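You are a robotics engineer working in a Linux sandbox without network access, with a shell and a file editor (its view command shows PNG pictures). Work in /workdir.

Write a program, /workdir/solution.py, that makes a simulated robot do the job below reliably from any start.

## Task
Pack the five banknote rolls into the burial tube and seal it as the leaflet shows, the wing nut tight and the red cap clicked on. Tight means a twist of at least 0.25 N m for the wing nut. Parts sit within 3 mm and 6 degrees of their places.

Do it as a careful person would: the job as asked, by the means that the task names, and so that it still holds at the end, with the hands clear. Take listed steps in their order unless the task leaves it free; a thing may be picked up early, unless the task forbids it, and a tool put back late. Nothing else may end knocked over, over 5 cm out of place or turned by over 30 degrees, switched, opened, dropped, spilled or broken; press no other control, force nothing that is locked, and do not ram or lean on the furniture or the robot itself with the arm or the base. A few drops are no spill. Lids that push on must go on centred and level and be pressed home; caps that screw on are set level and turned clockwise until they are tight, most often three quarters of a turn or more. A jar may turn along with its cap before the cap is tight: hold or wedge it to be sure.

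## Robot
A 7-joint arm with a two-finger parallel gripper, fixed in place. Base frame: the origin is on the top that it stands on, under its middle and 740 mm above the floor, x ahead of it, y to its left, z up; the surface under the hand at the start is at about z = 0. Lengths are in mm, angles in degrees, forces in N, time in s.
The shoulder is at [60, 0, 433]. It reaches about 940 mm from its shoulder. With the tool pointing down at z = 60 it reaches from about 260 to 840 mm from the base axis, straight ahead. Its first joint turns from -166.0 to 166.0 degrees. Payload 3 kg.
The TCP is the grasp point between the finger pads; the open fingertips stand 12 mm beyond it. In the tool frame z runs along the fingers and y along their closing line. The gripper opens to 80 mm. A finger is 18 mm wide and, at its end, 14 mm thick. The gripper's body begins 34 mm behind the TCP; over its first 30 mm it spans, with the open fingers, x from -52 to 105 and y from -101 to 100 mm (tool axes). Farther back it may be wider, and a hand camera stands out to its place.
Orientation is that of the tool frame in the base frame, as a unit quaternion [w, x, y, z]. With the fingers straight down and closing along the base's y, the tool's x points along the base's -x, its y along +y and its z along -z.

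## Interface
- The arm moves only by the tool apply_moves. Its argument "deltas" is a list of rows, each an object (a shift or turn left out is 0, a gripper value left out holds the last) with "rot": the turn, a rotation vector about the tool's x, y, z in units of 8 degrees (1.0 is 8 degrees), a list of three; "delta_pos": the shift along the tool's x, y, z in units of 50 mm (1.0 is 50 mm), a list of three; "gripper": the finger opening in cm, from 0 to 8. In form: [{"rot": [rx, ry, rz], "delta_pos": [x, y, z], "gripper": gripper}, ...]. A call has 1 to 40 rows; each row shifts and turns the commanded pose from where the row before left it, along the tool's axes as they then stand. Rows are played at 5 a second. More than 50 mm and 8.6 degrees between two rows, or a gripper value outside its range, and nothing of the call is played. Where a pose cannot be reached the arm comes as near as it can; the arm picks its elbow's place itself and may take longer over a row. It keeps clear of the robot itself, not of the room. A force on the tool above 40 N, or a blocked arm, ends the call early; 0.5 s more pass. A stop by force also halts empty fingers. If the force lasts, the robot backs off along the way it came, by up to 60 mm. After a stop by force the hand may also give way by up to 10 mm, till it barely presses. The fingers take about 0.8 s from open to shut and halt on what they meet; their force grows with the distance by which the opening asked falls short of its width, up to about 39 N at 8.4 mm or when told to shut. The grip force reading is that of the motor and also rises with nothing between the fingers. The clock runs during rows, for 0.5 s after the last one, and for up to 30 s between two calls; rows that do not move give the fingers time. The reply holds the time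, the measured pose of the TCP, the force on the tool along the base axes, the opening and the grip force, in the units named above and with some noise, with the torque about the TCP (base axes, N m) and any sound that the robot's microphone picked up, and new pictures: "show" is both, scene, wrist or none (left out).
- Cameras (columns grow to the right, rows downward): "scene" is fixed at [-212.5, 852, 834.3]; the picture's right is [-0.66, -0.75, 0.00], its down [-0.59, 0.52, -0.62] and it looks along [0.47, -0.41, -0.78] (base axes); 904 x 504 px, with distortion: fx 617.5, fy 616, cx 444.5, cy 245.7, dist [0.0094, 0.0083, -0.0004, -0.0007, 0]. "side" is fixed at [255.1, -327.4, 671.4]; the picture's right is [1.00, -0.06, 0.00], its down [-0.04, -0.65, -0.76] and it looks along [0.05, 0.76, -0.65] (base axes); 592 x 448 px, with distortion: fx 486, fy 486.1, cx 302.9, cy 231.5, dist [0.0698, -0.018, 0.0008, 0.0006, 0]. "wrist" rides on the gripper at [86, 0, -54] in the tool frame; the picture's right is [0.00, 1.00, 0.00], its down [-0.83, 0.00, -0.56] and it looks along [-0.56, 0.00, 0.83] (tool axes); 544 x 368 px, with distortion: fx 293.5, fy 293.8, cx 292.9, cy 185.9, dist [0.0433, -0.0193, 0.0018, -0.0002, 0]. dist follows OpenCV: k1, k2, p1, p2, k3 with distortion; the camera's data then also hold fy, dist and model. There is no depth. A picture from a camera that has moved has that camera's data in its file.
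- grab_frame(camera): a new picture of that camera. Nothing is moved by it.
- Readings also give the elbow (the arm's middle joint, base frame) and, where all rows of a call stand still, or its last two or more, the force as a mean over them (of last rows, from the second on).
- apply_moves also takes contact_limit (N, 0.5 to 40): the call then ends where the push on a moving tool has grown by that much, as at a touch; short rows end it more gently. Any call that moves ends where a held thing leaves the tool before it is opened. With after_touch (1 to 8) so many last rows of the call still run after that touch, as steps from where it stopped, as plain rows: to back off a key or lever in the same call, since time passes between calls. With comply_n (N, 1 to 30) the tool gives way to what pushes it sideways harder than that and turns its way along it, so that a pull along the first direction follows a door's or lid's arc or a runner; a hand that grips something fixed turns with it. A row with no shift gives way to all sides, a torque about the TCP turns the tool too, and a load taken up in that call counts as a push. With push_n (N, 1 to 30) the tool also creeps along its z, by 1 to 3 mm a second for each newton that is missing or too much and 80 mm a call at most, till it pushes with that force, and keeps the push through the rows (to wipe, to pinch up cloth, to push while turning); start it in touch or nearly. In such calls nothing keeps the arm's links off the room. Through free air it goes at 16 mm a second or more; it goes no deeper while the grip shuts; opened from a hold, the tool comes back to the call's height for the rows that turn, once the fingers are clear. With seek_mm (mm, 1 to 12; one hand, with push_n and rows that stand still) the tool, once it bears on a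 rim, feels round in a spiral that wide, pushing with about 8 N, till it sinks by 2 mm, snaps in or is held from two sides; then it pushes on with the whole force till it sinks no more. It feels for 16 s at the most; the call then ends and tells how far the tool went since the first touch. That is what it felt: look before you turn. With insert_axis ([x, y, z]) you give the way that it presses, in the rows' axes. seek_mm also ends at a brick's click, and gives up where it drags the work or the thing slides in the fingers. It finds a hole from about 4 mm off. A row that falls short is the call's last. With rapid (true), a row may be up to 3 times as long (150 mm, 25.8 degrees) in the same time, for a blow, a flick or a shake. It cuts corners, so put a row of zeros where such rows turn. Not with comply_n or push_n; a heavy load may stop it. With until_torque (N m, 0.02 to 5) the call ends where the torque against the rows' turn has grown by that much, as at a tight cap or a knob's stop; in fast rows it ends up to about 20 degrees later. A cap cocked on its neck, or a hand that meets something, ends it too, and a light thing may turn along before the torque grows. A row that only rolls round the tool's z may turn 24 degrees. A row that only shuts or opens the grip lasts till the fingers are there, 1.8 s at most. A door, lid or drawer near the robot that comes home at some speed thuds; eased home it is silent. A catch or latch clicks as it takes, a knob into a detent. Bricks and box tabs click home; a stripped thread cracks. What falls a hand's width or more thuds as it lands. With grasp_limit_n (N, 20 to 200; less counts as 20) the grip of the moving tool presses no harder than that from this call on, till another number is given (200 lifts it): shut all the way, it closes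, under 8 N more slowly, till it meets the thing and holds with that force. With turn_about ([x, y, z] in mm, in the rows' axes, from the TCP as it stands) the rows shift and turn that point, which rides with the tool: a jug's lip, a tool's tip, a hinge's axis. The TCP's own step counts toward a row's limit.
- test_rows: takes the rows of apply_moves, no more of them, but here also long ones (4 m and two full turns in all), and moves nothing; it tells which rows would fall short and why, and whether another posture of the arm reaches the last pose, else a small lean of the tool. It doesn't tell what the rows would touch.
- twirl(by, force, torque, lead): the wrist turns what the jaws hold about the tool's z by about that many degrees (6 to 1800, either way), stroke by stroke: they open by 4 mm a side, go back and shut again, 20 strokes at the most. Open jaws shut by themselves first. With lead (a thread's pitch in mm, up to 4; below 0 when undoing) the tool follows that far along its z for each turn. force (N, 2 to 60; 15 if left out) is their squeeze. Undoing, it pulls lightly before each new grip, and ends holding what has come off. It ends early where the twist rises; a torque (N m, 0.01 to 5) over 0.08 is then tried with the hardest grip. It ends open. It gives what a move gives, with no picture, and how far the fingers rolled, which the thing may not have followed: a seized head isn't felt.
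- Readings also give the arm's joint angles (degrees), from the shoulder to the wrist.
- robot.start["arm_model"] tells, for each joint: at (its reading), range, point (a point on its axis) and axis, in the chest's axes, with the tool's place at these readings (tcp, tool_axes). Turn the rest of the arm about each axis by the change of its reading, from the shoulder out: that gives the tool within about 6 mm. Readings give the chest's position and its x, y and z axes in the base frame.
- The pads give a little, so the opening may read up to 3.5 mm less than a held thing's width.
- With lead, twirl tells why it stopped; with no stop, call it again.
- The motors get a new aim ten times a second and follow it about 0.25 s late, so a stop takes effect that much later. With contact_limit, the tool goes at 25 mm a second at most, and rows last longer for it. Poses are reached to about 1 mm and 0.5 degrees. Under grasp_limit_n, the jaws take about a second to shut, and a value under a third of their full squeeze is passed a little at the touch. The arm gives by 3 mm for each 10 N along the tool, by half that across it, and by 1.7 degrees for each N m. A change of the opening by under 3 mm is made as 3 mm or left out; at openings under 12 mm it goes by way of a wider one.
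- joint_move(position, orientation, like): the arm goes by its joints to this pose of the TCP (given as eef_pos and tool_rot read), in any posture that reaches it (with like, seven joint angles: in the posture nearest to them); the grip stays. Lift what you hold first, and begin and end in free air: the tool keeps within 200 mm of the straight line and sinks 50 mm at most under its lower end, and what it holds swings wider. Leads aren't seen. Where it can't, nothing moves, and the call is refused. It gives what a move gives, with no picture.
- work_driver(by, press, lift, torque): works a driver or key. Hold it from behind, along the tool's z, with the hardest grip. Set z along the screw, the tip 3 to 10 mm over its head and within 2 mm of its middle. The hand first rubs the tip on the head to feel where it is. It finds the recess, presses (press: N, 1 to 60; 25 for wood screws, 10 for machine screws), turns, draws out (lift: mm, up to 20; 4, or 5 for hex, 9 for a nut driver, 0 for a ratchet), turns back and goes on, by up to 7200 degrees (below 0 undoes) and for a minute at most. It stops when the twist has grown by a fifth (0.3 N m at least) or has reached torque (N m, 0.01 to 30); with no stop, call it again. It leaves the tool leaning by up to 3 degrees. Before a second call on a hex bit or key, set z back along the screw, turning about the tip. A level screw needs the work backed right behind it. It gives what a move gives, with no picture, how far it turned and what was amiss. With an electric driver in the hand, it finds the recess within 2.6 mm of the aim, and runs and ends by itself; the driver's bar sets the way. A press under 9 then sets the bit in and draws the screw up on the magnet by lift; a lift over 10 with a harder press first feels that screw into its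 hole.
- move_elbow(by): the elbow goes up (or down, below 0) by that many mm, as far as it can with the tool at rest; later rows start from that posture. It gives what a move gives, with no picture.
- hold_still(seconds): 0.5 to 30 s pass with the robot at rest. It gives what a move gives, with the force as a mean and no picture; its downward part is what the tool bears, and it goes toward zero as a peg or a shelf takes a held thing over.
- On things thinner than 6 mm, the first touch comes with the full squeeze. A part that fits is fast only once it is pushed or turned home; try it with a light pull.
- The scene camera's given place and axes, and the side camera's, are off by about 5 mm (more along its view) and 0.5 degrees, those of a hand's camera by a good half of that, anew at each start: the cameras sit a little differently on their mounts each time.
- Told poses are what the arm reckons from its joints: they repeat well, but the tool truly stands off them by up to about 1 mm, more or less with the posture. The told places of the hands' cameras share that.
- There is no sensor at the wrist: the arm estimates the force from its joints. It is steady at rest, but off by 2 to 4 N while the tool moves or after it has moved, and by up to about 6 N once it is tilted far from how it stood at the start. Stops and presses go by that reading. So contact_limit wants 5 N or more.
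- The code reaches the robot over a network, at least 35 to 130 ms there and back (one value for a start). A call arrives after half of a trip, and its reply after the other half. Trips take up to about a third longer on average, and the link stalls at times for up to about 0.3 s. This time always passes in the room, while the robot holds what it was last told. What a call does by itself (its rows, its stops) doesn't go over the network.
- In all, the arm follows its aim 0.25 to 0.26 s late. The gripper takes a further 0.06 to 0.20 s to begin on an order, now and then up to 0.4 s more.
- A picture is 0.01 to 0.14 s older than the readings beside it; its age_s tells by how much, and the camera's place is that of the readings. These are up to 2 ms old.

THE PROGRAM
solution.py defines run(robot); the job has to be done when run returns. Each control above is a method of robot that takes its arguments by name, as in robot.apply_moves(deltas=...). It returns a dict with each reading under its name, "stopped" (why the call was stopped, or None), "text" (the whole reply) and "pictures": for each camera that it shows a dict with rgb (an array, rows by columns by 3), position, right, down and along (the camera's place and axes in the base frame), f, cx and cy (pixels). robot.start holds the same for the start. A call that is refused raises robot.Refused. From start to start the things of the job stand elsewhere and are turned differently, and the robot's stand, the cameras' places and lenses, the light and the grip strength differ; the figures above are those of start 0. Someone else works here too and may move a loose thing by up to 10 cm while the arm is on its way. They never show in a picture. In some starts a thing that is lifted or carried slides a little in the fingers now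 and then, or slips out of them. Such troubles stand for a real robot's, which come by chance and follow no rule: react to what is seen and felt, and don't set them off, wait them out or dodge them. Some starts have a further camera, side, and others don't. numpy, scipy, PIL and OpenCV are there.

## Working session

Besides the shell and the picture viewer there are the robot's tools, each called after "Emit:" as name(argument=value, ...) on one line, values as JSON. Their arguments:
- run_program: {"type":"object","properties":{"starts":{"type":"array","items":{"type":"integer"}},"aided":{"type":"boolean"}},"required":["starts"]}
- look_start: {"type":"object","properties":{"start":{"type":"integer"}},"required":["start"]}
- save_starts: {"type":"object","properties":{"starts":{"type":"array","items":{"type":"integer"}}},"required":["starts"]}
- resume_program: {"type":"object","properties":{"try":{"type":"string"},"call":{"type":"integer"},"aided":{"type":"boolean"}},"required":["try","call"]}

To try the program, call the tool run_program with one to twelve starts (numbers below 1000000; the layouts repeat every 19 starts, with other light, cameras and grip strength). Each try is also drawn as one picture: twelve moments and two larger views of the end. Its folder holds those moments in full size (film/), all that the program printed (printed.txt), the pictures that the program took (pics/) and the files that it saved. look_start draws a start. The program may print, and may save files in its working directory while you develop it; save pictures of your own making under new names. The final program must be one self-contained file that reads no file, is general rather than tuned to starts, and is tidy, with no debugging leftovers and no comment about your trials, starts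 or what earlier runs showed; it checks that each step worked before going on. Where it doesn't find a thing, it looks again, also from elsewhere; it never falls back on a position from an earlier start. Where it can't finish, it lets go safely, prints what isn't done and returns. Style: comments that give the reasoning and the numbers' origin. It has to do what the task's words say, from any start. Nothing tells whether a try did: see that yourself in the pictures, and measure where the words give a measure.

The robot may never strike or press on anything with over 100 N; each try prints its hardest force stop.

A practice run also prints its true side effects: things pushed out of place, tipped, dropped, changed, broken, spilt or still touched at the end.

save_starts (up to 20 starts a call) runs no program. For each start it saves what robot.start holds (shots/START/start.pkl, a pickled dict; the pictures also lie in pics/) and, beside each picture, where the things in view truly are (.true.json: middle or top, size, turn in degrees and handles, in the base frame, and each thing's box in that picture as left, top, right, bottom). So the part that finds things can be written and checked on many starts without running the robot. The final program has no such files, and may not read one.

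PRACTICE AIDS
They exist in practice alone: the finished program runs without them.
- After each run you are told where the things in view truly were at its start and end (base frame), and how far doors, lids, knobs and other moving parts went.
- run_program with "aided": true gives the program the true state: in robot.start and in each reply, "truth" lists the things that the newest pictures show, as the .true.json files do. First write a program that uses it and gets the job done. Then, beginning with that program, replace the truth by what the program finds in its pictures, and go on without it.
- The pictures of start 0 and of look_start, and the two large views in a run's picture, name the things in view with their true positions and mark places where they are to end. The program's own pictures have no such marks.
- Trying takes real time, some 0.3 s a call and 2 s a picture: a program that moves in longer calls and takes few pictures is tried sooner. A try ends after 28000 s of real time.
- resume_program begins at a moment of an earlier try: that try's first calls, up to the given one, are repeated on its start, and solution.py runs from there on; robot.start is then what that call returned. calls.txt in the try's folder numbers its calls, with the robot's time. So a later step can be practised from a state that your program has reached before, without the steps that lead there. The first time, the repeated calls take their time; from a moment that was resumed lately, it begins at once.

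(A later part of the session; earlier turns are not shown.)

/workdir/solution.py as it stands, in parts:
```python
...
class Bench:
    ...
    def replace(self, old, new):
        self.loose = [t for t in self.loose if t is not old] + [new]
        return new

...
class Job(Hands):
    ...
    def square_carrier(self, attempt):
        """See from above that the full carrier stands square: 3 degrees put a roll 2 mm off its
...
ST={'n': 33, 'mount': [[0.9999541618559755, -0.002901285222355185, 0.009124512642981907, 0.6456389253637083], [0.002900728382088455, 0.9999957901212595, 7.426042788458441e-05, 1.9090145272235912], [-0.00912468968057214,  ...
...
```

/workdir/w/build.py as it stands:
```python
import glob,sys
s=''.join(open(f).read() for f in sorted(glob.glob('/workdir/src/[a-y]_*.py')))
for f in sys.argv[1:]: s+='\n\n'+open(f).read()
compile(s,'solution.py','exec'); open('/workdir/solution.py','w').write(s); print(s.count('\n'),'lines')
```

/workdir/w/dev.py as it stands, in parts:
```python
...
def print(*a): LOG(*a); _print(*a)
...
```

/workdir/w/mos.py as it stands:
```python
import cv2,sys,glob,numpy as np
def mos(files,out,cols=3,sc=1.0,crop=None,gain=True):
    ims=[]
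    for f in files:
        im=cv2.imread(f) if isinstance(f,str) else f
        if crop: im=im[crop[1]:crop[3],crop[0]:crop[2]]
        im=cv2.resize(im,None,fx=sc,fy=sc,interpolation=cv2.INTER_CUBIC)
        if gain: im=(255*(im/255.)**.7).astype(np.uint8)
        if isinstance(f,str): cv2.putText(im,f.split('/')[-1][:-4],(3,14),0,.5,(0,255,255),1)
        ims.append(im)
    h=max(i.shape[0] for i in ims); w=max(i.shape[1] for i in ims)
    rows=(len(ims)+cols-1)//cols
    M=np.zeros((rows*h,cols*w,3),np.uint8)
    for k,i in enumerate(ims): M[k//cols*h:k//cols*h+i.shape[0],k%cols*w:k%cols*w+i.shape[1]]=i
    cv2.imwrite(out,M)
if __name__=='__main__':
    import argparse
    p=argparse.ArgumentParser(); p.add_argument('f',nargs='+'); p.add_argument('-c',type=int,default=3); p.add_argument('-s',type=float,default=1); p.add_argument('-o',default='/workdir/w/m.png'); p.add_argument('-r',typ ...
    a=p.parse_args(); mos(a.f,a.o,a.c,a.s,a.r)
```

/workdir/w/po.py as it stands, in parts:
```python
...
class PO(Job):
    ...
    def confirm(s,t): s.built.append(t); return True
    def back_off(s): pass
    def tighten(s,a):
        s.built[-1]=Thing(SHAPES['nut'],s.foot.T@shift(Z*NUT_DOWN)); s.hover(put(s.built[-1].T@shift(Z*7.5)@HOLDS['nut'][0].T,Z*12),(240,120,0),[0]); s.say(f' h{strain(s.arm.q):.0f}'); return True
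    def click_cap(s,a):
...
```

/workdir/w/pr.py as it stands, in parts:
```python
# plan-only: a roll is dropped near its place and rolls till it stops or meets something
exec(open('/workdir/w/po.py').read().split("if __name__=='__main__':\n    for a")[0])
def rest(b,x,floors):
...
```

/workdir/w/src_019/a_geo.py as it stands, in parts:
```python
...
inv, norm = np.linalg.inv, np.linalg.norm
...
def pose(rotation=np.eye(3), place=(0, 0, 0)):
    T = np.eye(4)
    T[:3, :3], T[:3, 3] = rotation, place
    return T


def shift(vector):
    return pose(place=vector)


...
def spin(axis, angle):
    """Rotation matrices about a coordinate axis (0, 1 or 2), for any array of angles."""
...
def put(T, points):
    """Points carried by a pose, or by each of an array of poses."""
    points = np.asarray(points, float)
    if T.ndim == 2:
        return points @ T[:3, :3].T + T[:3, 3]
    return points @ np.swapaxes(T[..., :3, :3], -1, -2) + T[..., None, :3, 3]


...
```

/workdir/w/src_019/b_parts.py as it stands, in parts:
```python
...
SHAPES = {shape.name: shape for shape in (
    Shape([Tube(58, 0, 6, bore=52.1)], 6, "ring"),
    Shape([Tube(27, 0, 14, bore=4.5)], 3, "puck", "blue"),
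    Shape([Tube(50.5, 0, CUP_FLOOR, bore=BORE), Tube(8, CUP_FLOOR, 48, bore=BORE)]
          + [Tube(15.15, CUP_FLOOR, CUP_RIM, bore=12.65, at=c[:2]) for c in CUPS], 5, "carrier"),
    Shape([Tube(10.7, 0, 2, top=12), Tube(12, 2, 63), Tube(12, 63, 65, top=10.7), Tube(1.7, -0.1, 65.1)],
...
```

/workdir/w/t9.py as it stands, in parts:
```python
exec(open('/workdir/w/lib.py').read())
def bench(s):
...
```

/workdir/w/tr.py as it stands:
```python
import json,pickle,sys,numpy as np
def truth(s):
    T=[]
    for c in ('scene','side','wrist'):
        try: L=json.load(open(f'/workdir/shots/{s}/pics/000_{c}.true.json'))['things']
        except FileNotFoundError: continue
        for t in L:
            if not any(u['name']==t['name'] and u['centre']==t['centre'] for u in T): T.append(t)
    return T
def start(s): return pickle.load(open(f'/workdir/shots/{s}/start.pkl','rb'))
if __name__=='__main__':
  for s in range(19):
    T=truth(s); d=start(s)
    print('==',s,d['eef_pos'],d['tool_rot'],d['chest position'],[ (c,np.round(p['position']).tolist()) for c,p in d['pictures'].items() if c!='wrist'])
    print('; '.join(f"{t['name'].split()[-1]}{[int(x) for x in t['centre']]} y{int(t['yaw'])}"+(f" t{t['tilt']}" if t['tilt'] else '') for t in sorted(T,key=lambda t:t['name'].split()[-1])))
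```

```bash
cd /workdir && export OMP_NUM_THREADS=1 OPENBLAS_NUM_THREADS=1 && python3 w/build.py w/dev.py; tail -3 solution.py | cut -c1-120; grep -c "^ST=" solution.py; python3 - <<'E'
s=open('/workdir/w/po.py').read()
s=s.replace("    def back_off(s): pass\n","    def back_off(s): pass\n    def square_carrier(s,a): return True\n")
open('/workdir/w/po.py','w').write(s)
E
python3 w/po.py 16 11
```

```text
2173 lines
    b.mount,b.camera=A(st['mount']),A(st['camera']); b.lay_out(A(st['board'])); b.foot=Thing(FOOT,A(st['foot'])); b.leaf
    b.hold=None; b.loose,b.built=([Thing(SHAPES[x[0]],A(x[1]),*x[2:]) for x in st[k]] for k in('loose','built')); b.held
    return b
0
16 ; ring 43 c17/20 f18; puck 38 c84/59 f51; carrier 43 c25/18 f11; rollL 90* c21/26[route 3 0s] (14s); rollL 34 c14/52 f7; rollL 24 c20/15; rollL -50* c77/44[route 3 0s][route 3 0s] f7; rollL RE90* c35/62 12 c20/18 f2 (13s); roll; pipe 43 c11/5; lid 43 c9/10; washer 30 c12/15; nut 30e* c12/13; nut h62; capL 70 c38/20; cap h57 l0 T79
11 ; ring 43 c16/18 f18; puck 38 c45/35 f51; carrier 43 c9/16 f10; rollL 62 c17/31; rollL 44 c14/58; rollL 24 c20/16; rollL 90* c17/24; rollL -42* c86/29; roll; pipe 43 c19/6; lid 43 c13/10; washer 30 c14/14; nut 30e* c15/13; nut h67; capL 90* c48/26 f1; cap h57 l0 T58
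```

View /workdir/runs/022_start102/film.png

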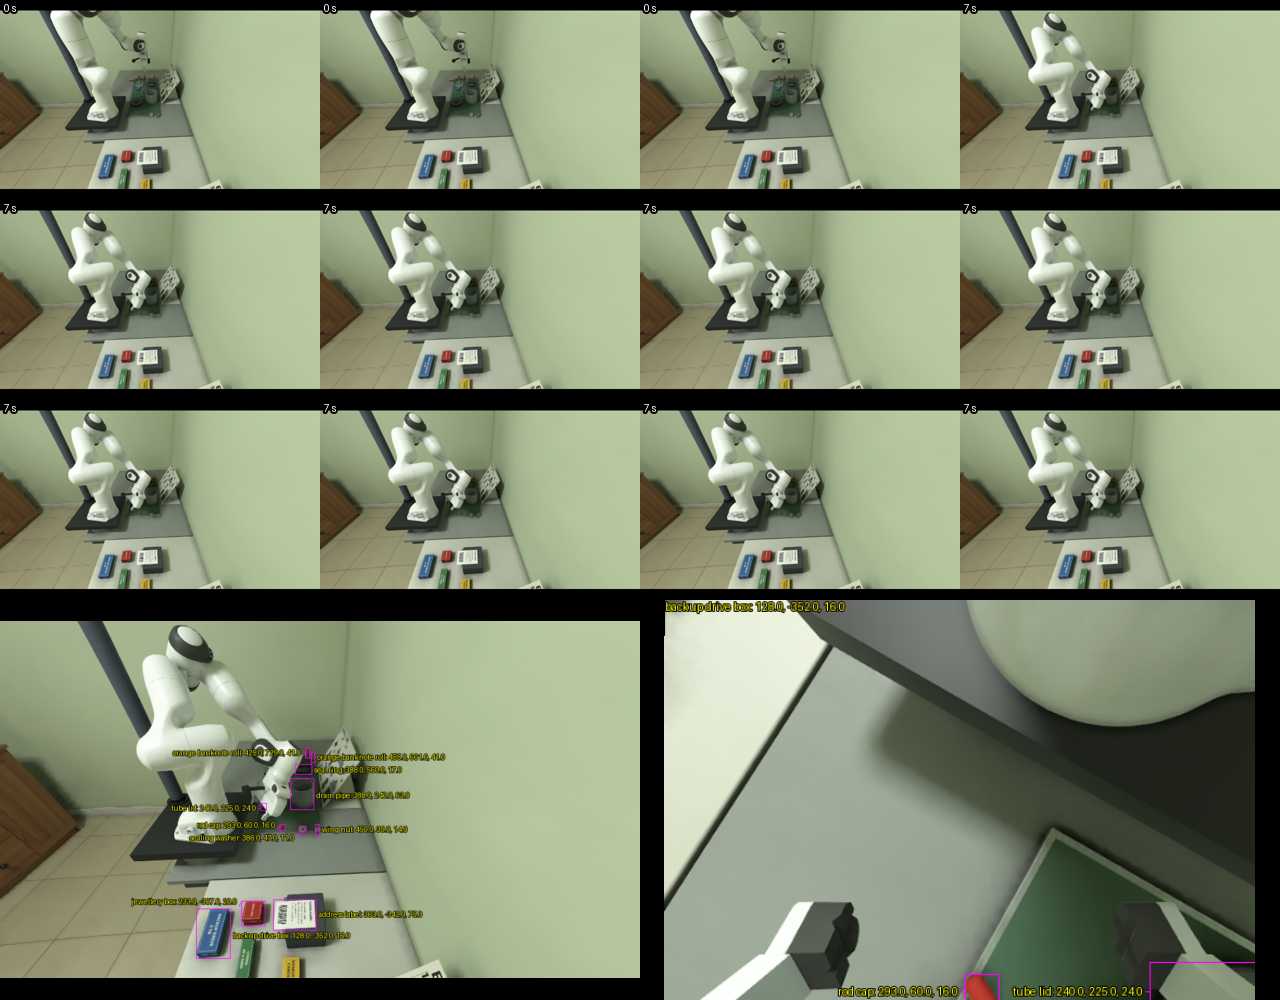

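```bash
cd /workdir && python3 - <<'E'
import json,glob,collections
exec(open('/workdir/w/lib.py').read())
seen=collections.defaultdict(list)
for s in range(19):
    T=tr.truth(s); f=[t for t in T if 'foot' in t['name']][0]; B=pose(spin(2,f['yaw']+90),f['centre'][:2]+[0])@shift([-30,0,0])
    for t in T:
        if t['name'].split()[-1] not in list(SHAPES)+['foot','board','leaflet']: seen[t['name']].append((s,put(inv(B),t['centre']).round().tolist(),t.get('size')))
for k,v in seen.items(): print(k,v)
E
```

```text
(no output)
```

Emit:
run_program(starts=[95,96,97,98,99,100,101,102,103,104,105,111], aided=true)

```text
start 95: the program ran to its end; ended at 477 s after 216 calls; force stops 0; side effects: none; picture: runs/023_start95/film.png
truly, at the start (base frame, mm): seal ring middle [388.0, 560.0, 17.0], turned -90.0 degrees; drying puck middle [218.0, 470.0, 15.0], turned -90.0 degrees; roll carrier middle [240.0, 570.0, 32.0], turned -90.0 degrees; orange banknote roll middle [397.0, 734.0, 41.0], turned 163.0 degrees; orange banknote roll middle [265.0, 740.0, 41.0], turned 0.0 degrees; orange banknote roll middle [318.0, 695.0, 41.0], turned -90.0 degrees; orange banknote roll middle [293.0, 787.0, 12.0], turned -174.0 degrees; orange banknote roll middle [123.0, 728.0, 12.0], turned -90.0 degrees; drain pipe middle [388.0, 240.0, 63.0], turned -90.0 degrees; tube lid middle [240.0, 225.0, 24.0], turned -90.0 degrees; sealing washer middle [393.0, 69.0, 13.0], turned -176.0 degrees; wing nut middle [322.0, 56.0, 19.0], turned -107.0 degrees; rod cap middle [450.0, 111.0, 16.0], turned -165.0 degrees; burial tube leaflet middle [583.0, 400.0, 133.0], turned -90.0 degrees; tube foot middle [348.0, 400.0, 101.0], turned -90.0 degrees; green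 parts board middle [318.0, 400.0, 8.0], turned -90.0 degrees
truly, at the end (base frame, mm): seal ring middle [348.0, 400.0, 21.0], turned -90.0 degrees; drying puck middle [348.0, 401.0, 39.0], turned -111.0 degrees; roll carrier middle [349.0, 400.0, 70.0], turned -97.0 degrees; orange banknote roll middle [324.0, 424.0, 83.0], turned -55.0 degrees; orange banknote roll middle [356.0, 366.0, 83.0], turned 82.0 degrees; orange banknote roll middle [319.0, 383.0, 83.0], turned 102.0 degrees; orange banknote roll middle [242.0, 861.0, 12.0], turned -154.0 degrees; orange banknote roll middle [384.0, 396.0, 83.0], turned 41.0 degrees; drain pipe middle [388.0, 240.0, 63.0], turned -90.0 degrees; tube lid middle [240.0, 225.0, 24.0], turned -90.0 degrees; sealing washer middle [393.0, 69.0, 13.0], turned -176.0 degrees; wing nut middle [322.0, 56.0, 19.0], turned -107.0 degrees; rod cap middle [450.0, 110.0, 15.0], turned -75.0 degrees
Trouble with the roll: the roll is not where it was.
Trouble with the roll: the hand finds no way to put the roll in its place.
Trouble with the roll: the hand finds no way to put the roll in its place.
Trouble with the roll: the hand finds no way to put the roll in its place.
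Trouble with the roll: the hand finds no way to put the roll in its place.
Trouble with the roll: the hand finds no way to put the roll in its place.
Trouble with the roll: the hand finds no way to put the roll in its place.
Stopped: seven attempts with the roll failed. Not done: put the roll on, square the carrier, put the pipe on, put the lid on, put the washer on, put the nut on, tighten the nut, put the cap on, click the cap home.

start 96: the program ran to its end; ended at 987 s after 472 calls; force stops 0; side effects: none; picture: runs/023_start96/film.png
truly, at the start (base frame, mm): seal ring middle [352.0, -197.0, 17.0], turned -135.0 degrees; drying puck middle [168.0, -153.0, 15.0], turned 51.0 degrees; roll carrier middle [255.0, -85.0, 32.0], turned -135.0 degrees; orange banknote roll middle [493.0, -231.0, 12.0], turned -140.0 degrees; orange banknote roll middle [437.0, -91.0, 41.0], turned -135.0 degrees; orange banknote roll middle [568.0, -177.0, 12.0], turned -133.0 degrees; orange banknote roll middle [255.0, 81.0, 12.0], turned -131.0 degrees; orange banknote roll middle [420.0, -16.0, 41.0], turned 52.0 degrees; drain pipe middle [96.0, -444.0, 63.0], turned -43.0 degrees; tube lid middle [11.0, -329.0, 24.0], turned -135.0 degrees; sealing washer middle [69.0, -563.0, 13.0], turned 126.0 degrees; wing nut middle [-23.0, -498.0, 19.0], turned 91.0 degrees; rod cap middle [-58.0, -566.0, 8.0], turned 1.0 degrees; burial tube leaflet middle [377.0, -447.0, 133.0], turned -135.0 degrees; tube foot middle [211.0, -281.0, 101.0], turned -135.0 degrees; green parts board middle [189.0, -260.0, 8.0], turned -135.0 degrees
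truly, at the end (base frame, mm): seal ring middle [211.0, -282.0, 21.0], turned 142.0 degrees; drying puck middle [210.0, -281.0, 39.0], turned -10.0 degrees; roll carrier middle [210.0, -281.0, 70.0], turned -136.0 degrees; orange banknote roll middle [233.0, -306.0, 83.0], turned -18.0 degrees; orange banknote roll middle [205.0, -247.0, 83.0], turned -72.0 degrees; orange banknote roll middle [193.0, -311.0, 83.0], turned 26.0 degrees; orange banknote roll middle [241.0, -266.0, 83.0], turned -148.0 degrees; orange banknote roll middle [175.0, -275.0, 83.0], turned -85.0 degrees; drain pipe middle [210.0, -281.0, 79.0], turned 1.0 degrees; tube lid middle [210.0, -281.0, 140.0], turned -150.0 degrees; sealing washer middle [210.0, -282.0, 160.0], turned 146.0 degrees; wing nut middle [210.0, -281.0, 176.0], turned -159.0 degrees; rod cap middle [210.0, -281.0, 197.0], turned -138.0 degrees; tube foot middle [210.0, -281.0, 101.0], turned -135.0 degrees; green parts board middle [189.0, -260.0, 8.0], turned -135.0 degrees; burial tube leaflet middle [377.0, -447.0, 133.0], turned -135.0 degrees
   #137 SOUND ['heard: thud']
Trouble with the roll: the hand did not arrive (stopped in row 10: the held thing left the tool; the commanded pose is now the measured one).
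Trouble with the pipe: the pipe is not where it was.
   #467 SOUND ['heard: snap']
The tube is packed and sealed.

start 97: the program ran to its end; ended at 889 s after 407 calls; force stops 0; side effects: none; picture: runs/023_start97/film.png
truly, at the start (base frame, mm): seal ring middle [388.0, 110.0, 17.0], turned -90.0 degrees; drying puck middle [241.0, -5.0, 15.0], turned -16.0 degrees; roll carrier middle [240.0, 120.0, 32.0], turned -90.0 degrees; orange banknote roll middle [270.0, 298.0, 41.0], turned 28.0 degrees; orange banknote roll middle [480.0, 310.0, 33.0], turned 94.0 degrees; orange banknote roll middle [501.0, 216.0, 12.0], turned 90.0 degrees; orange banknote roll middle [402.0, 288.0, 41.0], turned 91.0 degrees; orange banknote roll middle [184.0, 289.0, 41.0], turned 159.0 degrees; drain pipe middle [388.0, -210.0, 63.0], turned -90.0 degrees; tube lid middle [240.0, -225.0, 24.0], turned -90.0 degrees; sealing washer middle [443.0, -315.0, 13.0], turned 73.0 degrees; wing nut middle [204.0, -411.0, 11.0], turned 14.0 degrees; rod cap middle [464.0, -373.0, 16.0], turned -102.0 degrees; burial tube leaflet middle [583.0, -50.0, 133.0], turned -90.0 degrees; tube foot middle [348.0, -50.0, 101.0], turned -90.0 degrees; green parts board middle [318.0, -50.0, 8.0], turned -90.0 degrees
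truly, at the end (base frame, mm): seal ring middle [348.0, -49.0, 21.0], turned -159.0 degrees; drying puck middle [348.0, -50.0, 39.0], turned 115.0 degrees; roll carrier middle [348.0, -50.0, 70.0], turned -90.0 degrees; orange banknote roll middle [319.0, -29.0, 83.0], turned 57.0 degrees; orange banknote roll middle [359.0, -84.0, 83.0], turned 33.0 degrees; orange banknote roll middle [383.0, -51.0, 83.0], turned -125.0 degrees; orange banknote roll middle [360.0, -17.0, 83.0], turned 83.0 degrees; orange banknote roll middle [320.0, -71.0, 83.0], turned -1.0 degrees; drain pipe middle [348.0, -50.0, 79.0], turned -81.0 degrees; tube lid middle [348.0, -50.0, 140.0], turned -71.0 degrees; sealing washer middle [348.0, -50.0, 160.0], turned 126.0 degrees; wing nut middle [348.0, -50.0, 176.0], turned 34.0 degrees; rod cap middle [348.0, -50.0, 197.0], turned 44.0 degrees; tube foot middle [348.0, -50.0, 101.0], turned -91.0 degrees; green parts board middle [318.0, -50.0, 8.0], turned -90.0 degrees; burial tube leaflet middle [583.0, -50.0, 133.0], turned -90.0 degrees
   #402 SOUND ['heard: snap']
The tube is packed and sealed.

start 98: the program ran to its end; ended at 906 s after 419 calls; force stops 0; side effects: none; picture: runs/023_start98/film.png
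truly, at the start (base frame, mm): seal ring middle [388.0, 210.0, 17.0], turned -90.0 degrees; drying puck middle [236.0, 10.0, 15.0], turned -41.0 degrees; roll carrier middle [240.0, 220.0, 32.0], turned -90.0 degrees; orange banknote roll middle [509.0, 302.0, 12.0], turned 90.0 degrees; orange banknote roll middle [357.0, 386.0, 41.0], turned -147.0 degrees; orange banknote roll middle [294.0, 370.0, 41.0], turned -90.0 degrees; orange banknote roll middle [180.0, 371.0, 41.0], turned 57.0 degrees; orange banknote roll middle [240.0, 393.0, 41.0], turned 44.0 degrees; drain pipe middle [388.0, -110.0, 63.0], turned -90.0 degrees; tube lid middle [240.0, -125.0, 24.0], turned -90.0 degrees; sealing washer middle [290.0, -297.0, 13.0], turned -118.0 degrees; wing nut middle [197.0, -329.0, 8.0], turned 13.0 degrees; rod cap middle [433.0, -293.0, 16.0], turned 170.0 degrees; burial tube leaflet middle [583.0, 50.0, 133.0], turned -90.0 degrees; tube foot middle [348.0, 50.0, 101.0], turned -90.0 degrees; green parts board middle [318.0, 50.0, 8.0], turned -90.0 degrees
truly, at the end (base frame, mm): seal ring middle [347.0, 50.0, 21.0], turned -141.0 degrees; drying puck middle [348.0, 50.0, 39.0], turned 144.0 degrees; roll carrier middle [347.0, 50.0, 70.0], turned -90.0 degrees; orange banknote roll middle [381.0, 50.0, 83.0], turned -33.0 degrees; orange banknote roll middle [319.0, 30.0, 83.0], turned 105.0 degrees; orange banknote roll middle [319.0, 71.0, 83.0], turned -51.0 degrees; orange banknote roll middle [359.0, 17.0, 83.0], turned -33.0 degrees; orange banknote roll middle [359.0, 84.0, 83.0], turned 5.0 degrees; drain pipe middle [349.0, 50.0, 79.0], turned -72.0 degrees; tube lid middle [348.0, 50.0, 140.0], turned -50.0 degrees; sealing washer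 middle [348.0, 50.0, 160.0], turned -63.0 degrees; wing nut middle [348.0, 50.0, 176.0], turned -175.0 degrees; rod cap middle [348.0, 50.0, 197.0], turned -56.0 degrees; tube foot middle [348.0, 50.0, 101.0], turned -91.0 degrees; green parts board middle [318.0, 50.0, 8.0], turned -90.0 degrees; burial tube leaflet middle [583.0, 50.0, 133.0], turned -90.0 degrees
Trouble with the roll: the roll does not go down to its place.
   #413 SOUND ['heard: snap']
The tube is packed and sealed.

start 99: the program ran to its end; ended at 882 s after 422 calls; force stops 0; side effects: none; picture: runs/023_start99/film.png
truly, at the start (base frame, mm): seal ring middle [388.0, 160.0, 17.0], turned -90.0 degrees; drying puck middle [226.0, -51.0, 15.0], turned 175.0 degrees; roll carrier middle [240.0, 170.0, 32.0], turned -90.0 degrees; orange banknote roll middle [286.0, 392.0, 12.0], turned -8.0 degrees; orange banknote roll middle [373.0, 295.0, 41.0], turned -90.0 degrees; orange banknote roll middle [318.0, 295.0, 41.0], turned -90.0 degrees; orange banknote roll middle [361.0, 349.0, 41.0], turned -147.0 degrees; orange banknote roll middle [377.0, 398.0, 12.0], turned 2.0 degrees; drain pipe middle [375.0, -185.0, 63.0], turned 9.0 degrees; tube lid middle [240.0, -175.0, 24.0], turned -90.0 degrees; sealing washer middle [387.0, -295.0, 13.0], turned -113.0 degrees; wing nut middle [495.0, -330.0, 9.0], turned 85.0 degrees; rod cap middle [209.0, -385.0, 7.0], turned -1.0 degrees; burial tube leaflet middle [583.0, 0.0, 133.0], turned -90.0 degrees; tube foot middle [348.0, 0.0, 101.0], turned -90.0 degrees; green parts board middle [318.0, 0.0, 8.0], turned -90.0 degrees
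truly, at the end (base frame, mm): seal ring middle [348.0, 0.0, 21.0], turned -130.0 degrees; drying puck middle [348.0, 0.0, 39.0], turned -156.0 degrees; roll carrier middle [349.0, 0.0, 70.0], turned -91.0 degrees; orange banknote roll middle [360.0, 33.0, 83.0], turned -154.0 degrees; orange banknote roll middle [360.0, -33.0, 83.0], turned -151.0 degrees; orange banknote roll middle [321.0, -20.0, 83.0], turned 90.0 degrees; orange banknote roll middle [321.0, 20.0, 83.0], turned -108.0 degrees; orange banknote roll middle [384.0, 0.0, 83.0], turned 76.0 degrees; drain pipe middle [348.0, 0.0, 79.0], turned 7.0 degrees; tube lid middle [348.0, 0.0, 140.0], turned -51.0 degrees; sealing washer middle [348.0, 0.0, 160.0], turned -81.0 degrees; wing nut middle [348.0, 0.0, 176.0], turned -161.0 degrees; rod cap middle [348.0, 0.0, 197.0], turned -126.0 degrees; tube foot middle [348.0, 0.0, 101.0], turned -91.0 degrees; green parts board middle [318.0, 0.0, 8.0], turned -90.0 degrees; burial tube leaflet middle [583.0, 0.0, 133.0], turned -90.0 degrees
   #417 SOUND ['heard: snap']
The tube is packed and sealed.

start 100: the program ran to its end; ended at 952 s after 448 calls; force stops 0; side effects: none; picture: runs/023_start100/film.png
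truly, at the start (base frame, mm): seal ring middle [387.0, -161.0, 17.0], turned -135.0 degrees; drying puck middle [221.0, -122.0, 15.0], turned -139.0 degrees; roll carrier middle [290.0, -50.0, 32.0], turned -135.0 degrees; orange banknote roll middle [503.0, -141.0, 41.0], turned 40.0 degrees; orange banknote roll middle [520.0, 45.0, 12.0], turned 136.0 degrees; orange banknote roll middle [602.0, -133.0, 12.0], turned -131.0 degrees; orange banknote roll middle [393.0, 90.0, 41.0], turned -39.0 degrees; orange banknote roll middle [516.0, -41.0, 41.0], turned -118.0 degrees; drain pipe middle [175.0, -368.0, 63.0], turned 38.0 degrees; tube lid middle [46.0, -293.0, 24.0], turned -135.0 degrees; sealing washer middle [-116.0, -397.0, 9.0], turned 60.0 degrees; wing nut middle [98.0, -551.0, 19.0], turned 125.0 degrees; rod cap middle [13.0, -504.0, 16.0], turned -154.0 degrees; burial tube leaflet middle [412.0, -412.0, 133.0], turned -135.0 degrees; tube foot middle [246.0, -246.0, 101.0], turned -135.0 degrees; address label middle [-268.0, -781.0, 75.0], turned -135.0 degrees
truly, at the end (base frame, mm): seal ring middle [246.0, -246.0, 21.0], turned 152.0 degrees; drying puck middle [245.0, -246.0, 39.0], turned -36.0 degrees; roll carrier middle [245.0, -246.0, 70.0], turned -135.0 degrees; orange banknote roll middle [277.0, -231.0, 83.0], turned 95.0 degrees; orange banknote roll middle [229.0, -277.0, 83.0], turned 99.0 degrees; orange banknote roll middle [270.0, -271.0, 83.0], turned 73.0 degrees; orange banknote roll middle [211.0, -241.0, 83.0], turned 107.0 degrees; drain pipe middle [246.0, -246.0, 79.0], turned 33.0 degrees; tube lid middle [246.0, -246.0, 140.0], turned -121.0 degrees; sealing washer middle [245.0, -246.0, 160.0], turned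 -118.0 degrees; wing nut middle [246.0, -246.0, 176.0], turned 157.0 degrees; rod cap middle [246.0, -246.0, 197.0], turned -49.0 degrees; tube foot middle [246.0, -246.0, 101.0], turned -136.0 degrees; green parts board middle [225.0, -225.0, 8.0], turned -135.0 degrees; burial tube leaflet middle [412.0, -412.0, 133.0], turned -135.0 degrees
   #204 SOUND ['heard: thud']
Trouble with the roll: the arm was stopped on its way (the held thing left the tool; the commanded pose is now the measured one).
Trouble with the washer: the washer is not between the fingers.
   #443 SOUND ['heard: snap']
The tube is packed and sealed.

start 101: the program ran to its end; ended at 789 s after 369 calls; force stops 0; side effects: none; picture: runs/023_start101/film.png
truly, at the start (base frame, mm): seal ring middle [388.0, 210.0, 17.0], turned -90.0 degrees; drying puck middle [218.0, 120.0, 15.0], turned -90.0 degrees; roll carrier middle [240.0, 220.0, 32.0], turned -90.0 degrees; orange banknote roll middle [465.0, 385.0, 41.0], turned 9.0 degrees; orange banknote roll middle [373.0, 345.0, 41.0], turned -90.0 degrees; orange banknote roll middle [320.0, 382.0, 41.0], turned 22.0 degrees; orange banknote roll middle [262.0, 377.0, 41.0], turned 33.0 degrees; orange banknote roll middle [170.0, 345.0, 41.0], turned 18.0 degrees; drain pipe middle [388.0, -121.0, 63.0], turned -139.0 degrees; tube lid middle [240.0, -125.0, 24.0], turned -90.0 degrees; sealing washer middle [262.0, -305.0, 11.0], turned 112.0 degrees; wing nut middle [441.0, -285.0, 19.0], turned 178.0 degrees; rod cap middle [317.0, -297.0, 15.0], turned 17.0 degrees; burial tube leaflet middle [583.0, 50.0, 133.0], turned -90.0 degrees; tube foot middle [348.0, 50.0, 101.0], turned -90.0 degrees; green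 parts board middle [318.0, 50.0, 8.0], turned -90.0 degrees
truly, at the end (base frame, mm): seal ring middle [348.0, 50.0, 21.0], turned -139.0 degrees; drying puck middle [347.0, 50.0, 39.0], turned -90.0 degrees; roll carrier middle [348.0, 50.0, 70.0], turned -89.0 degrees; orange banknote roll middle [383.0, 51.0, 83.0], turned -32.0 degrees; orange banknote roll middle [319.0, 71.0, 83.0], turned 2.0 degrees; orange banknote roll middle [358.0, 84.0, 83.0], turned -8.0 degrees; orange banknote roll middle [360.0, 18.0, 83.0], turned -48.0 degrees; orange banknote roll middle [319.0, 29.0, 83.0], turned -122.0 degrees; drain pipe middle [347.0, 50.0, 79.0], turned -127.0 degrees; tube lid middle [348.0, 50.0, 140.0], turned -60.0 degrees; sealing washer middle [347.0, 50.0, 160.0], turned 20.0 degrees; wing nut middle [348.0, 50.0, 176.0], turned -129.0 degrees; rod cap middle [348.0, 50.0, 197.0], turned -15.0 degrees; tube foot middle [348.0, 50.0, 101.0], turned -90.0 degrees; green parts board middle [318.0, 50.0, 8.0], turned -90.0 degrees; burial tube leaflet middle [583.0, 50.0, 133.0], turned -90.0 degrees
   #366 SOUND ['heard: snap']
The tube is packed and sealed.

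start 102: the program ran to its end; ended at 933 s after 446 calls; force stops 0; side effects: none; picture: runs/023_start102/film.png
truly, at the start (base frame, mm): seal ring middle [388.0, 560.0, 17.0], turned -90.0 degrees; drying puck middle [233.0, 464.0, 15.0], turned -40.0 degrees; roll carrier middle [240.0, 570.0, 32.0], turned -90.0 degrees; orange banknote roll middle [425.0, 729.0, 41.0], turned 170.0 degrees; orange banknote roll middle [455.0, 661.0, 41.0], turned -3.0 degrees; orange banknote roll middle [295.0, 737.0, 41.0], turned 123.0 degrees; orange banknote roll middle [132.0, 699.0, 12.0], turned -91.0 degrees; orange banknote roll middle [215.0, 801.0, 12.0], turned 0.0 degrees; drain pipe middle [388.0, 240.0, 63.0], turned -90.0 degrees; tube lid middle [240.0, 225.0, 24.0], turned -90.0 degrees; sealing washer middle [386.0, 47.0, 11.0], turned 30.0 degrees; wing nut middle [450.0, 39.0, 14.0], turned -110.0 degrees; rod cap middle [293.0, 60.0, 16.0], turned -101.0 degrees; tube foot middle [348.0, 400.0, 101.0], turned -90.0 degrees; green parts board middle [318.0, 400.0, 8.0], turned -90.0 degrees; burial tube leaflet middle [583.0, 400.0, 133.0], turned -90.0 degrees
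truly, at the end (base frame, mm): seal ring middle [348.0, 400.0, 21.0], turned -122.0 degrees; drying puck middle [348.0, 400.0, 39.0], turned -33.0 degrees; roll carrier middle [348.0, 400.0, 70.0], turned -92.0 degrees; orange banknote roll middle [321.0, 422.0, 83.0], turned -42.0 degrees; orange banknote roll middle [319.0, 379.0, 83.0], turned 85.0 degrees; orange banknote roll middle [358.0, 366.0, 83.0], turned -147.0 degrees; orange banknote roll middle [383.0, 399.0, 83.0], turned 15.0 degrees; orange banknote roll middle [360.0, 432.0, 83.0], turned 143.0 degrees; drain pipe middle [347.0, 400.0, 79.0], turned -123.0 degrees; tube lid middle [347.0, 400.0, 140.0], turned -141.0 degrees; sealing washer middle [348.0, 401.0, 160.0], turned 35.0 degrees; wing nut middle [348.0, 400.0, 176.0], turned 58.0 degrees; rod cap middle [348.0, 400.0, 197.0], turned -67.0 degrees; tube foot middle [348.0, 400.0, 101.0], turned -90.0 degrees; green parts board middle [318.0, 400.0, 8.0], turned -90.0 degrees; burial tube leaflet middle [583.0, 400.0, 133.0], turned -90.0 degrees
Trouble with the washer: the hand did not arrive (stopped in row 8: the held thing left the tool; the commanded pose is now the measured one).
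   #441 SOUND ['heard: snap']
The tube is packed and sealed.

start 103: the program ran to its end; ended at 832 s after 409 calls; force stops 0; side effects: none; picture: runs/023_start103/film.png
truly, at the start (base frame, mm): seal ring middle [388.0, 460.0, 17.0], turned -90.0 degrees; drying puck middle [218.0, 370.0, 15.0], turned -90.0 degrees; roll carrier middle [240.0, 470.0, 32.0], turned -90.0 degrees; orange banknote roll middle [124.0, 622.0, 12.0], turned 91.0 degrees; orange banknote roll middle [508.0, 555.0, 12.0], turned -92.0 degrees; orange banknote roll middle [370.0, 649.0, 41.0], turned 121.0 degrees; orange banknote roll middle [300.0, 643.0, 41.0], turned -22.0 degrees; orange banknote roll middle [478.0, 660.0, 33.0], turned 29.0 degrees; drain pipe middle [388.0, 140.0, 63.0], turned -90.0 degrees; tube lid middle [240.0, 125.0, 24.0], turned -90.0 degrees; sealing washer middle [370.0, 5.0, 13.0], turned 135.0 degrees; wing nut middle [442.0, 52.0, 19.0], turned 3.0 degrees; rod cap middle [349.0, -49.0, 16.0], turned -1.0 degrees; burial tube leaflet middle [583.0, 300.0, 133.0], turned -90.0 degrees; tube foot middle [348.0, 300.0, 101.0], turned -90.0 degrees; green parts board middle [318.0, 300.0, 8.0], turned -90.0 degrees
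truly, at the end (base frame, mm): seal ring middle [348.0, 301.0, 21.0], turned -91.0 degrees; drying puck middle [348.0, 300.0, 39.0], turned -122.0 degrees; roll carrier middle [348.0, 300.0, 70.0], turned -92.0 degrees; orange banknote roll middle [383.0, 299.0, 83.0], turned 119.0 degrees; orange banknote roll middle [359.0, 332.0, 83.0], turned 129.0 degrees; orange banknote roll middle [357.0, 266.0, 83.0], turned -148.0 degrees; orange banknote roll middle [318.0, 281.0, 83.0], turned 69.0 degrees; orange banknote roll middle [320.0, 321.0, 83.0], turned -121.0 degrees; drain pipe middle [348.0, 300.0, 79.0], turned -81.0 degrees; tube lid middle [348.0, 300.0, 140.0], turned -80.0 degrees; sealing washer middle [348.0, 300.0, 160.0], turned 173.0 degrees; wing nut middle [348.0, 300.0, 176.0], turned 19.0 degrees; rod cap middle [348.0, 300.0, 197.0], turned 34.0 degrees; tube foot middle [348.0, 300.0, 101.0], turned -91.0 degrees; green parts board middle [318.0, 300.0, 8.0], turned -90.0 degrees; burial tube leaflet middle [583.0, 300.0, 133.0], turned -90.0 degrees
Trouble with the puck: the puck is not where it was.
   #406 SOUND ['heard: snap']
The tube is packed and sealed.

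start 104: the program ran to its end; ended at 833 s after 393 calls; force stops 0; side effects: none; picture: runs/023_start104/film.png
truly, at the start (base frame, mm): seal ring middle [388.0, 160.0, 17.0], turned -90.0 degrees; drying puck middle [218.0, 70.0, 15.0], turned -90.0 degrees; roll carrier middle [240.0, 170.0, 32.0], turned -90.0 degrees; orange banknote roll middle [367.0, 341.0, 41.0], turned 82.0 degrees; orange banknote roll middle [191.0, 340.0, 41.0], turned 172.0 degrees; orange banknote roll middle [448.0, 342.0, 41.0], turned -77.0 degrees; orange banknote roll middle [312.0, 400.0, 12.0], turned 177.0 degrees; orange banknote roll middle [208.0, 295.0, 41.0], turned -90.0 degrees; drain pipe middle [395.0, -186.0, 63.0], turned 11.0 degrees; tube lid middle [240.0, -175.0, 24.0], turned -90.0 degrees; sealing washer middle [313.0, -338.0, 13.0], turned -41.0 degrees; wing nut middle [366.0, -327.0, 19.0], turned 89.0 degrees; rod cap middle [466.0, -304.0, 16.0], turned 128.0 degrees; burial tube leaflet middle [583.0, 0.0, 133.0], turned -90.0 degrees; tube foot middle [348.0, 0.0, 101.0], turned -90.0 degrees; green parts board middle [318.0, 0.0, 8.0], turned -90.0 degrees
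truly, at the end (base frame, mm): seal ring middle [348.0, 0.0, 21.0], turned -131.0 degrees; drying puck middle [348.0, 0.0, 39.0], turned -104.0 degrees; roll carrier middle [348.0, 0.0, 70.0], turned -90.0 degrees; orange banknote roll middle [359.0, -33.0, 83.0], turned 22.0 degrees; orange banknote roll middle [320.0, 20.0, 83.0], turned -158.0 degrees; orange banknote roll middle [359.0, 34.0, 83.0], turned -98.0 degrees; orange banknote roll middle [383.0, 0.0, 83.0], turned -46.0 degrees; orange banknote roll middle [320.0, -20.0, 83.0], turned 132.0 degrees; drain pipe middle [348.0, 0.0, 79.0], turned 19.0 degrees; tube lid middle [348.0, 0.0, 140.0], turned -60.0 degrees; sealing washer middle [348.0, 0.0, 160.0], turned 7.0 degrees; wing nut middle [348.0, 0.0, 176.0], turned 44.0 degrees; rod cap middle [348.0, 0.0, 197.0], turned -43.0 degrees; tube foot middle [348.0, 0.0, 101.0], turned -91.0 degrees; green parts board middle [318.0, 0.0, 8.0], turned -90.0 degrees; burial tube leaflet middle [583.0, 0.0, 133.0], turned -90.0 degrees
   #390 SOUND ['heard: snap']
The tube is packed and sealed.

start 105: the program ran to its end; ended at 818 s after 400 calls; force stops 0; side effects: none; picture: runs/023_start105/film.png
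truly, at the start (base frame, mm): seal ring middle [458.0, -91.0, 17.0], turned -135.0 degrees; drying puck middle [247.0, -79.0, 15.0], turned -154.0 degrees; roll carrier middle [361.0, 21.0, 32.0], turned -135.0 degrees; orange banknote roll middle [681.0, 22.0, 12.0], turned 134.0 degrees; orange banknote roll middle [532.0, 49.0, 41.0], turned -78.0 degrees; orange banknote roll middle [598.0, 29.0, 41.0], turned 97.0 degrees; orange banknote roll middle [593.0, 106.0, 12.0], turned -44.0 degrees; orange banknote roll middle [470.0, 152.0, 41.0], turned 124.0 degrees; drain pipe middle [232.0, -317.0, 63.0], turned -135.0 degrees; tube lid middle [117.0, -223.0, 24.0], turned -135.0 degrees; sealing washer middle [134.0, -458.0, 13.0], turned -147.0 degrees; wing nut middle [-24.0, -297.0, 19.0], turned 8.0 degrees; rod cap middle [60.0, -373.0, 16.0], turned 163.0 degrees; burial tube leaflet middle [483.0, -341.0, 133.0], turned -135.0 degrees; tube foot middle [317.0, -175.0, 101.0], turned -135.0 degrees; green parts board middle [296.0, -154.0, 8.0], turned -135.0 degrees
truly, at the end (base frame, mm): seal ring middle [318.0, -176.0, 21.0], turned 161.0 degrees; drying puck middle [318.0, -176.0, 39.0], turned 161.0 degrees; roll carrier middle [317.0, -175.0, 70.0], turned -133.0 degrees; orange banknote roll middle [343.0, -199.0, 83.0], turned -133.0 degrees; orange banknote roll middle [311.0, -141.0, 83.0], turned -43.0 degrees; orange banknote roll middle [302.0, -207.0, 83.0], turned 23.0 degrees; orange banknote roll middle [348.0, -159.0, 83.0], turned 72.0 degrees; orange banknote roll middle [283.0, -171.0, 83.0], turned -20.0 degrees; drain pipe middle [317.0, -175.0, 79.0], turned -111.0 degrees; tube lid middle [317.0, -176.0, 140.0], turned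 -90.0 degrees; sealing washer middle [317.0, -175.0, 160.0], turned -99.0 degrees; wing nut middle [318.0, -176.0, 176.0], turned 0.0 degrees; rod cap middle [318.0, -176.0, 197.0], turned -94.0 degrees; tube foot middle [318.0, -176.0, 101.0], turned -135.0 degrees; green parts board middle [296.0, -154.0, 8.0], turned -135.0 degrees; burial tube leaflet middle [483.0, -341.0, 133.0], turned -135.0 degrees
   #397 SOUND ['heard: snap']
The tube is packed and sealed.

start 111: the program ran to its end; ended at 890 s after 441 calls; force stops 0; side effects: none; picture: runs/023_start111/film.png
truly, at the start (base frame, mm): seal ring middle [388.0, 110.0, 17.0], turned -90.0 degrees; drying puck middle [218.0, 20.0, 15.0], turned -90.0 degrees; roll carrier middle [240.0, 120.0, 32.0], turned -90.0 degrees; orange banknote roll middle [461.0, 275.0, 41.0], turned 17.0 degrees; orange banknote roll middle [465.0, 229.0, 41.0], turned 133.0 degrees; orange banknote roll middle [331.0, 333.0, 12.0], turned 179.0 degrees; orange banknote roll middle [283.0, 338.0, 12.0], turned 178.0 degrees; orange banknote roll middle [206.0, 341.0, 12.0], turned 177.0 degrees; drain pipe middle [366.0, -183.0, 63.0], turned -90.0 degrees; tube lid middle [240.0, -225.0, 24.0], turned -90.0 degrees; sealing washer middle [197.0, -411.0, 9.0], turned 156.0 degrees; wing nut middle [223.0, -356.0, 19.0], turned 15.0 degrees; rod cap middle [435.0, -395.0, 16.0], turned 26.0 degrees; burial tube leaflet middle [583.0, -50.0, 133.0], turned -90.0 degrees; tube foot middle [348.0, -50.0, 101.0], turned -90.0 degrees; green parts board middle [318.0, -50.0, 8.0], turned -90.0 degrees
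truly, at the end (base frame, mm): seal ring middle [348.0, -49.0, 21.0], turned -162.0 degrees; drying puck middle [348.0, -50.0, 39.0], turned -131.0 degrees; roll carrier middle [347.0, -50.0, 70.0], turned -90.0 degrees; orange banknote roll middle [320.0, -30.0, 83.0], turned 56.0 degrees; orange banknote roll middle [319.0, -71.0, 83.0], turned -19.0 degrees; orange banknote roll middle [382.0, -51.0, 83.0], turned -140.0 degrees; orange banknote roll middle [358.0, -84.0, 83.0], turned 160.0 degrees; orange banknote roll middle [358.0, -17.0, 83.0], turned -7.0 degrees; drain pipe middle [348.0, -50.0, 79.0], turned -81.0 degrees; tube lid middle [348.0, -50.0, 140.0], turned -61.0 degrees; sealing washer middle [348.0, -50.0, 160.0], turned -128.0 degrees; wing nut middle [348.0, -50.0, 176.0], turned 31.0 degrees; rod cap middle [348.0, -50.0, 197.0], turned -46.0 degrees; tube foot middle [348.0, -50.0, 101.0], turned -91.0 degrees; green parts board middle [318.0, -50.0, 8.0], turned -90.0 degrees; burial tube leaflet middle [583.0, -50.0, 133.0], turned -90.0 degrees
   #99 SOUND ['heard: thud']
Trouble with the roll: the arm was stopped on its way (the held thing left the tool; the commanded pose is now the measured one).
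Trouble with the lid: the lid is not where it was.
   #437 SOUND ['heard: snap']
The tube is packed and sealed.
```

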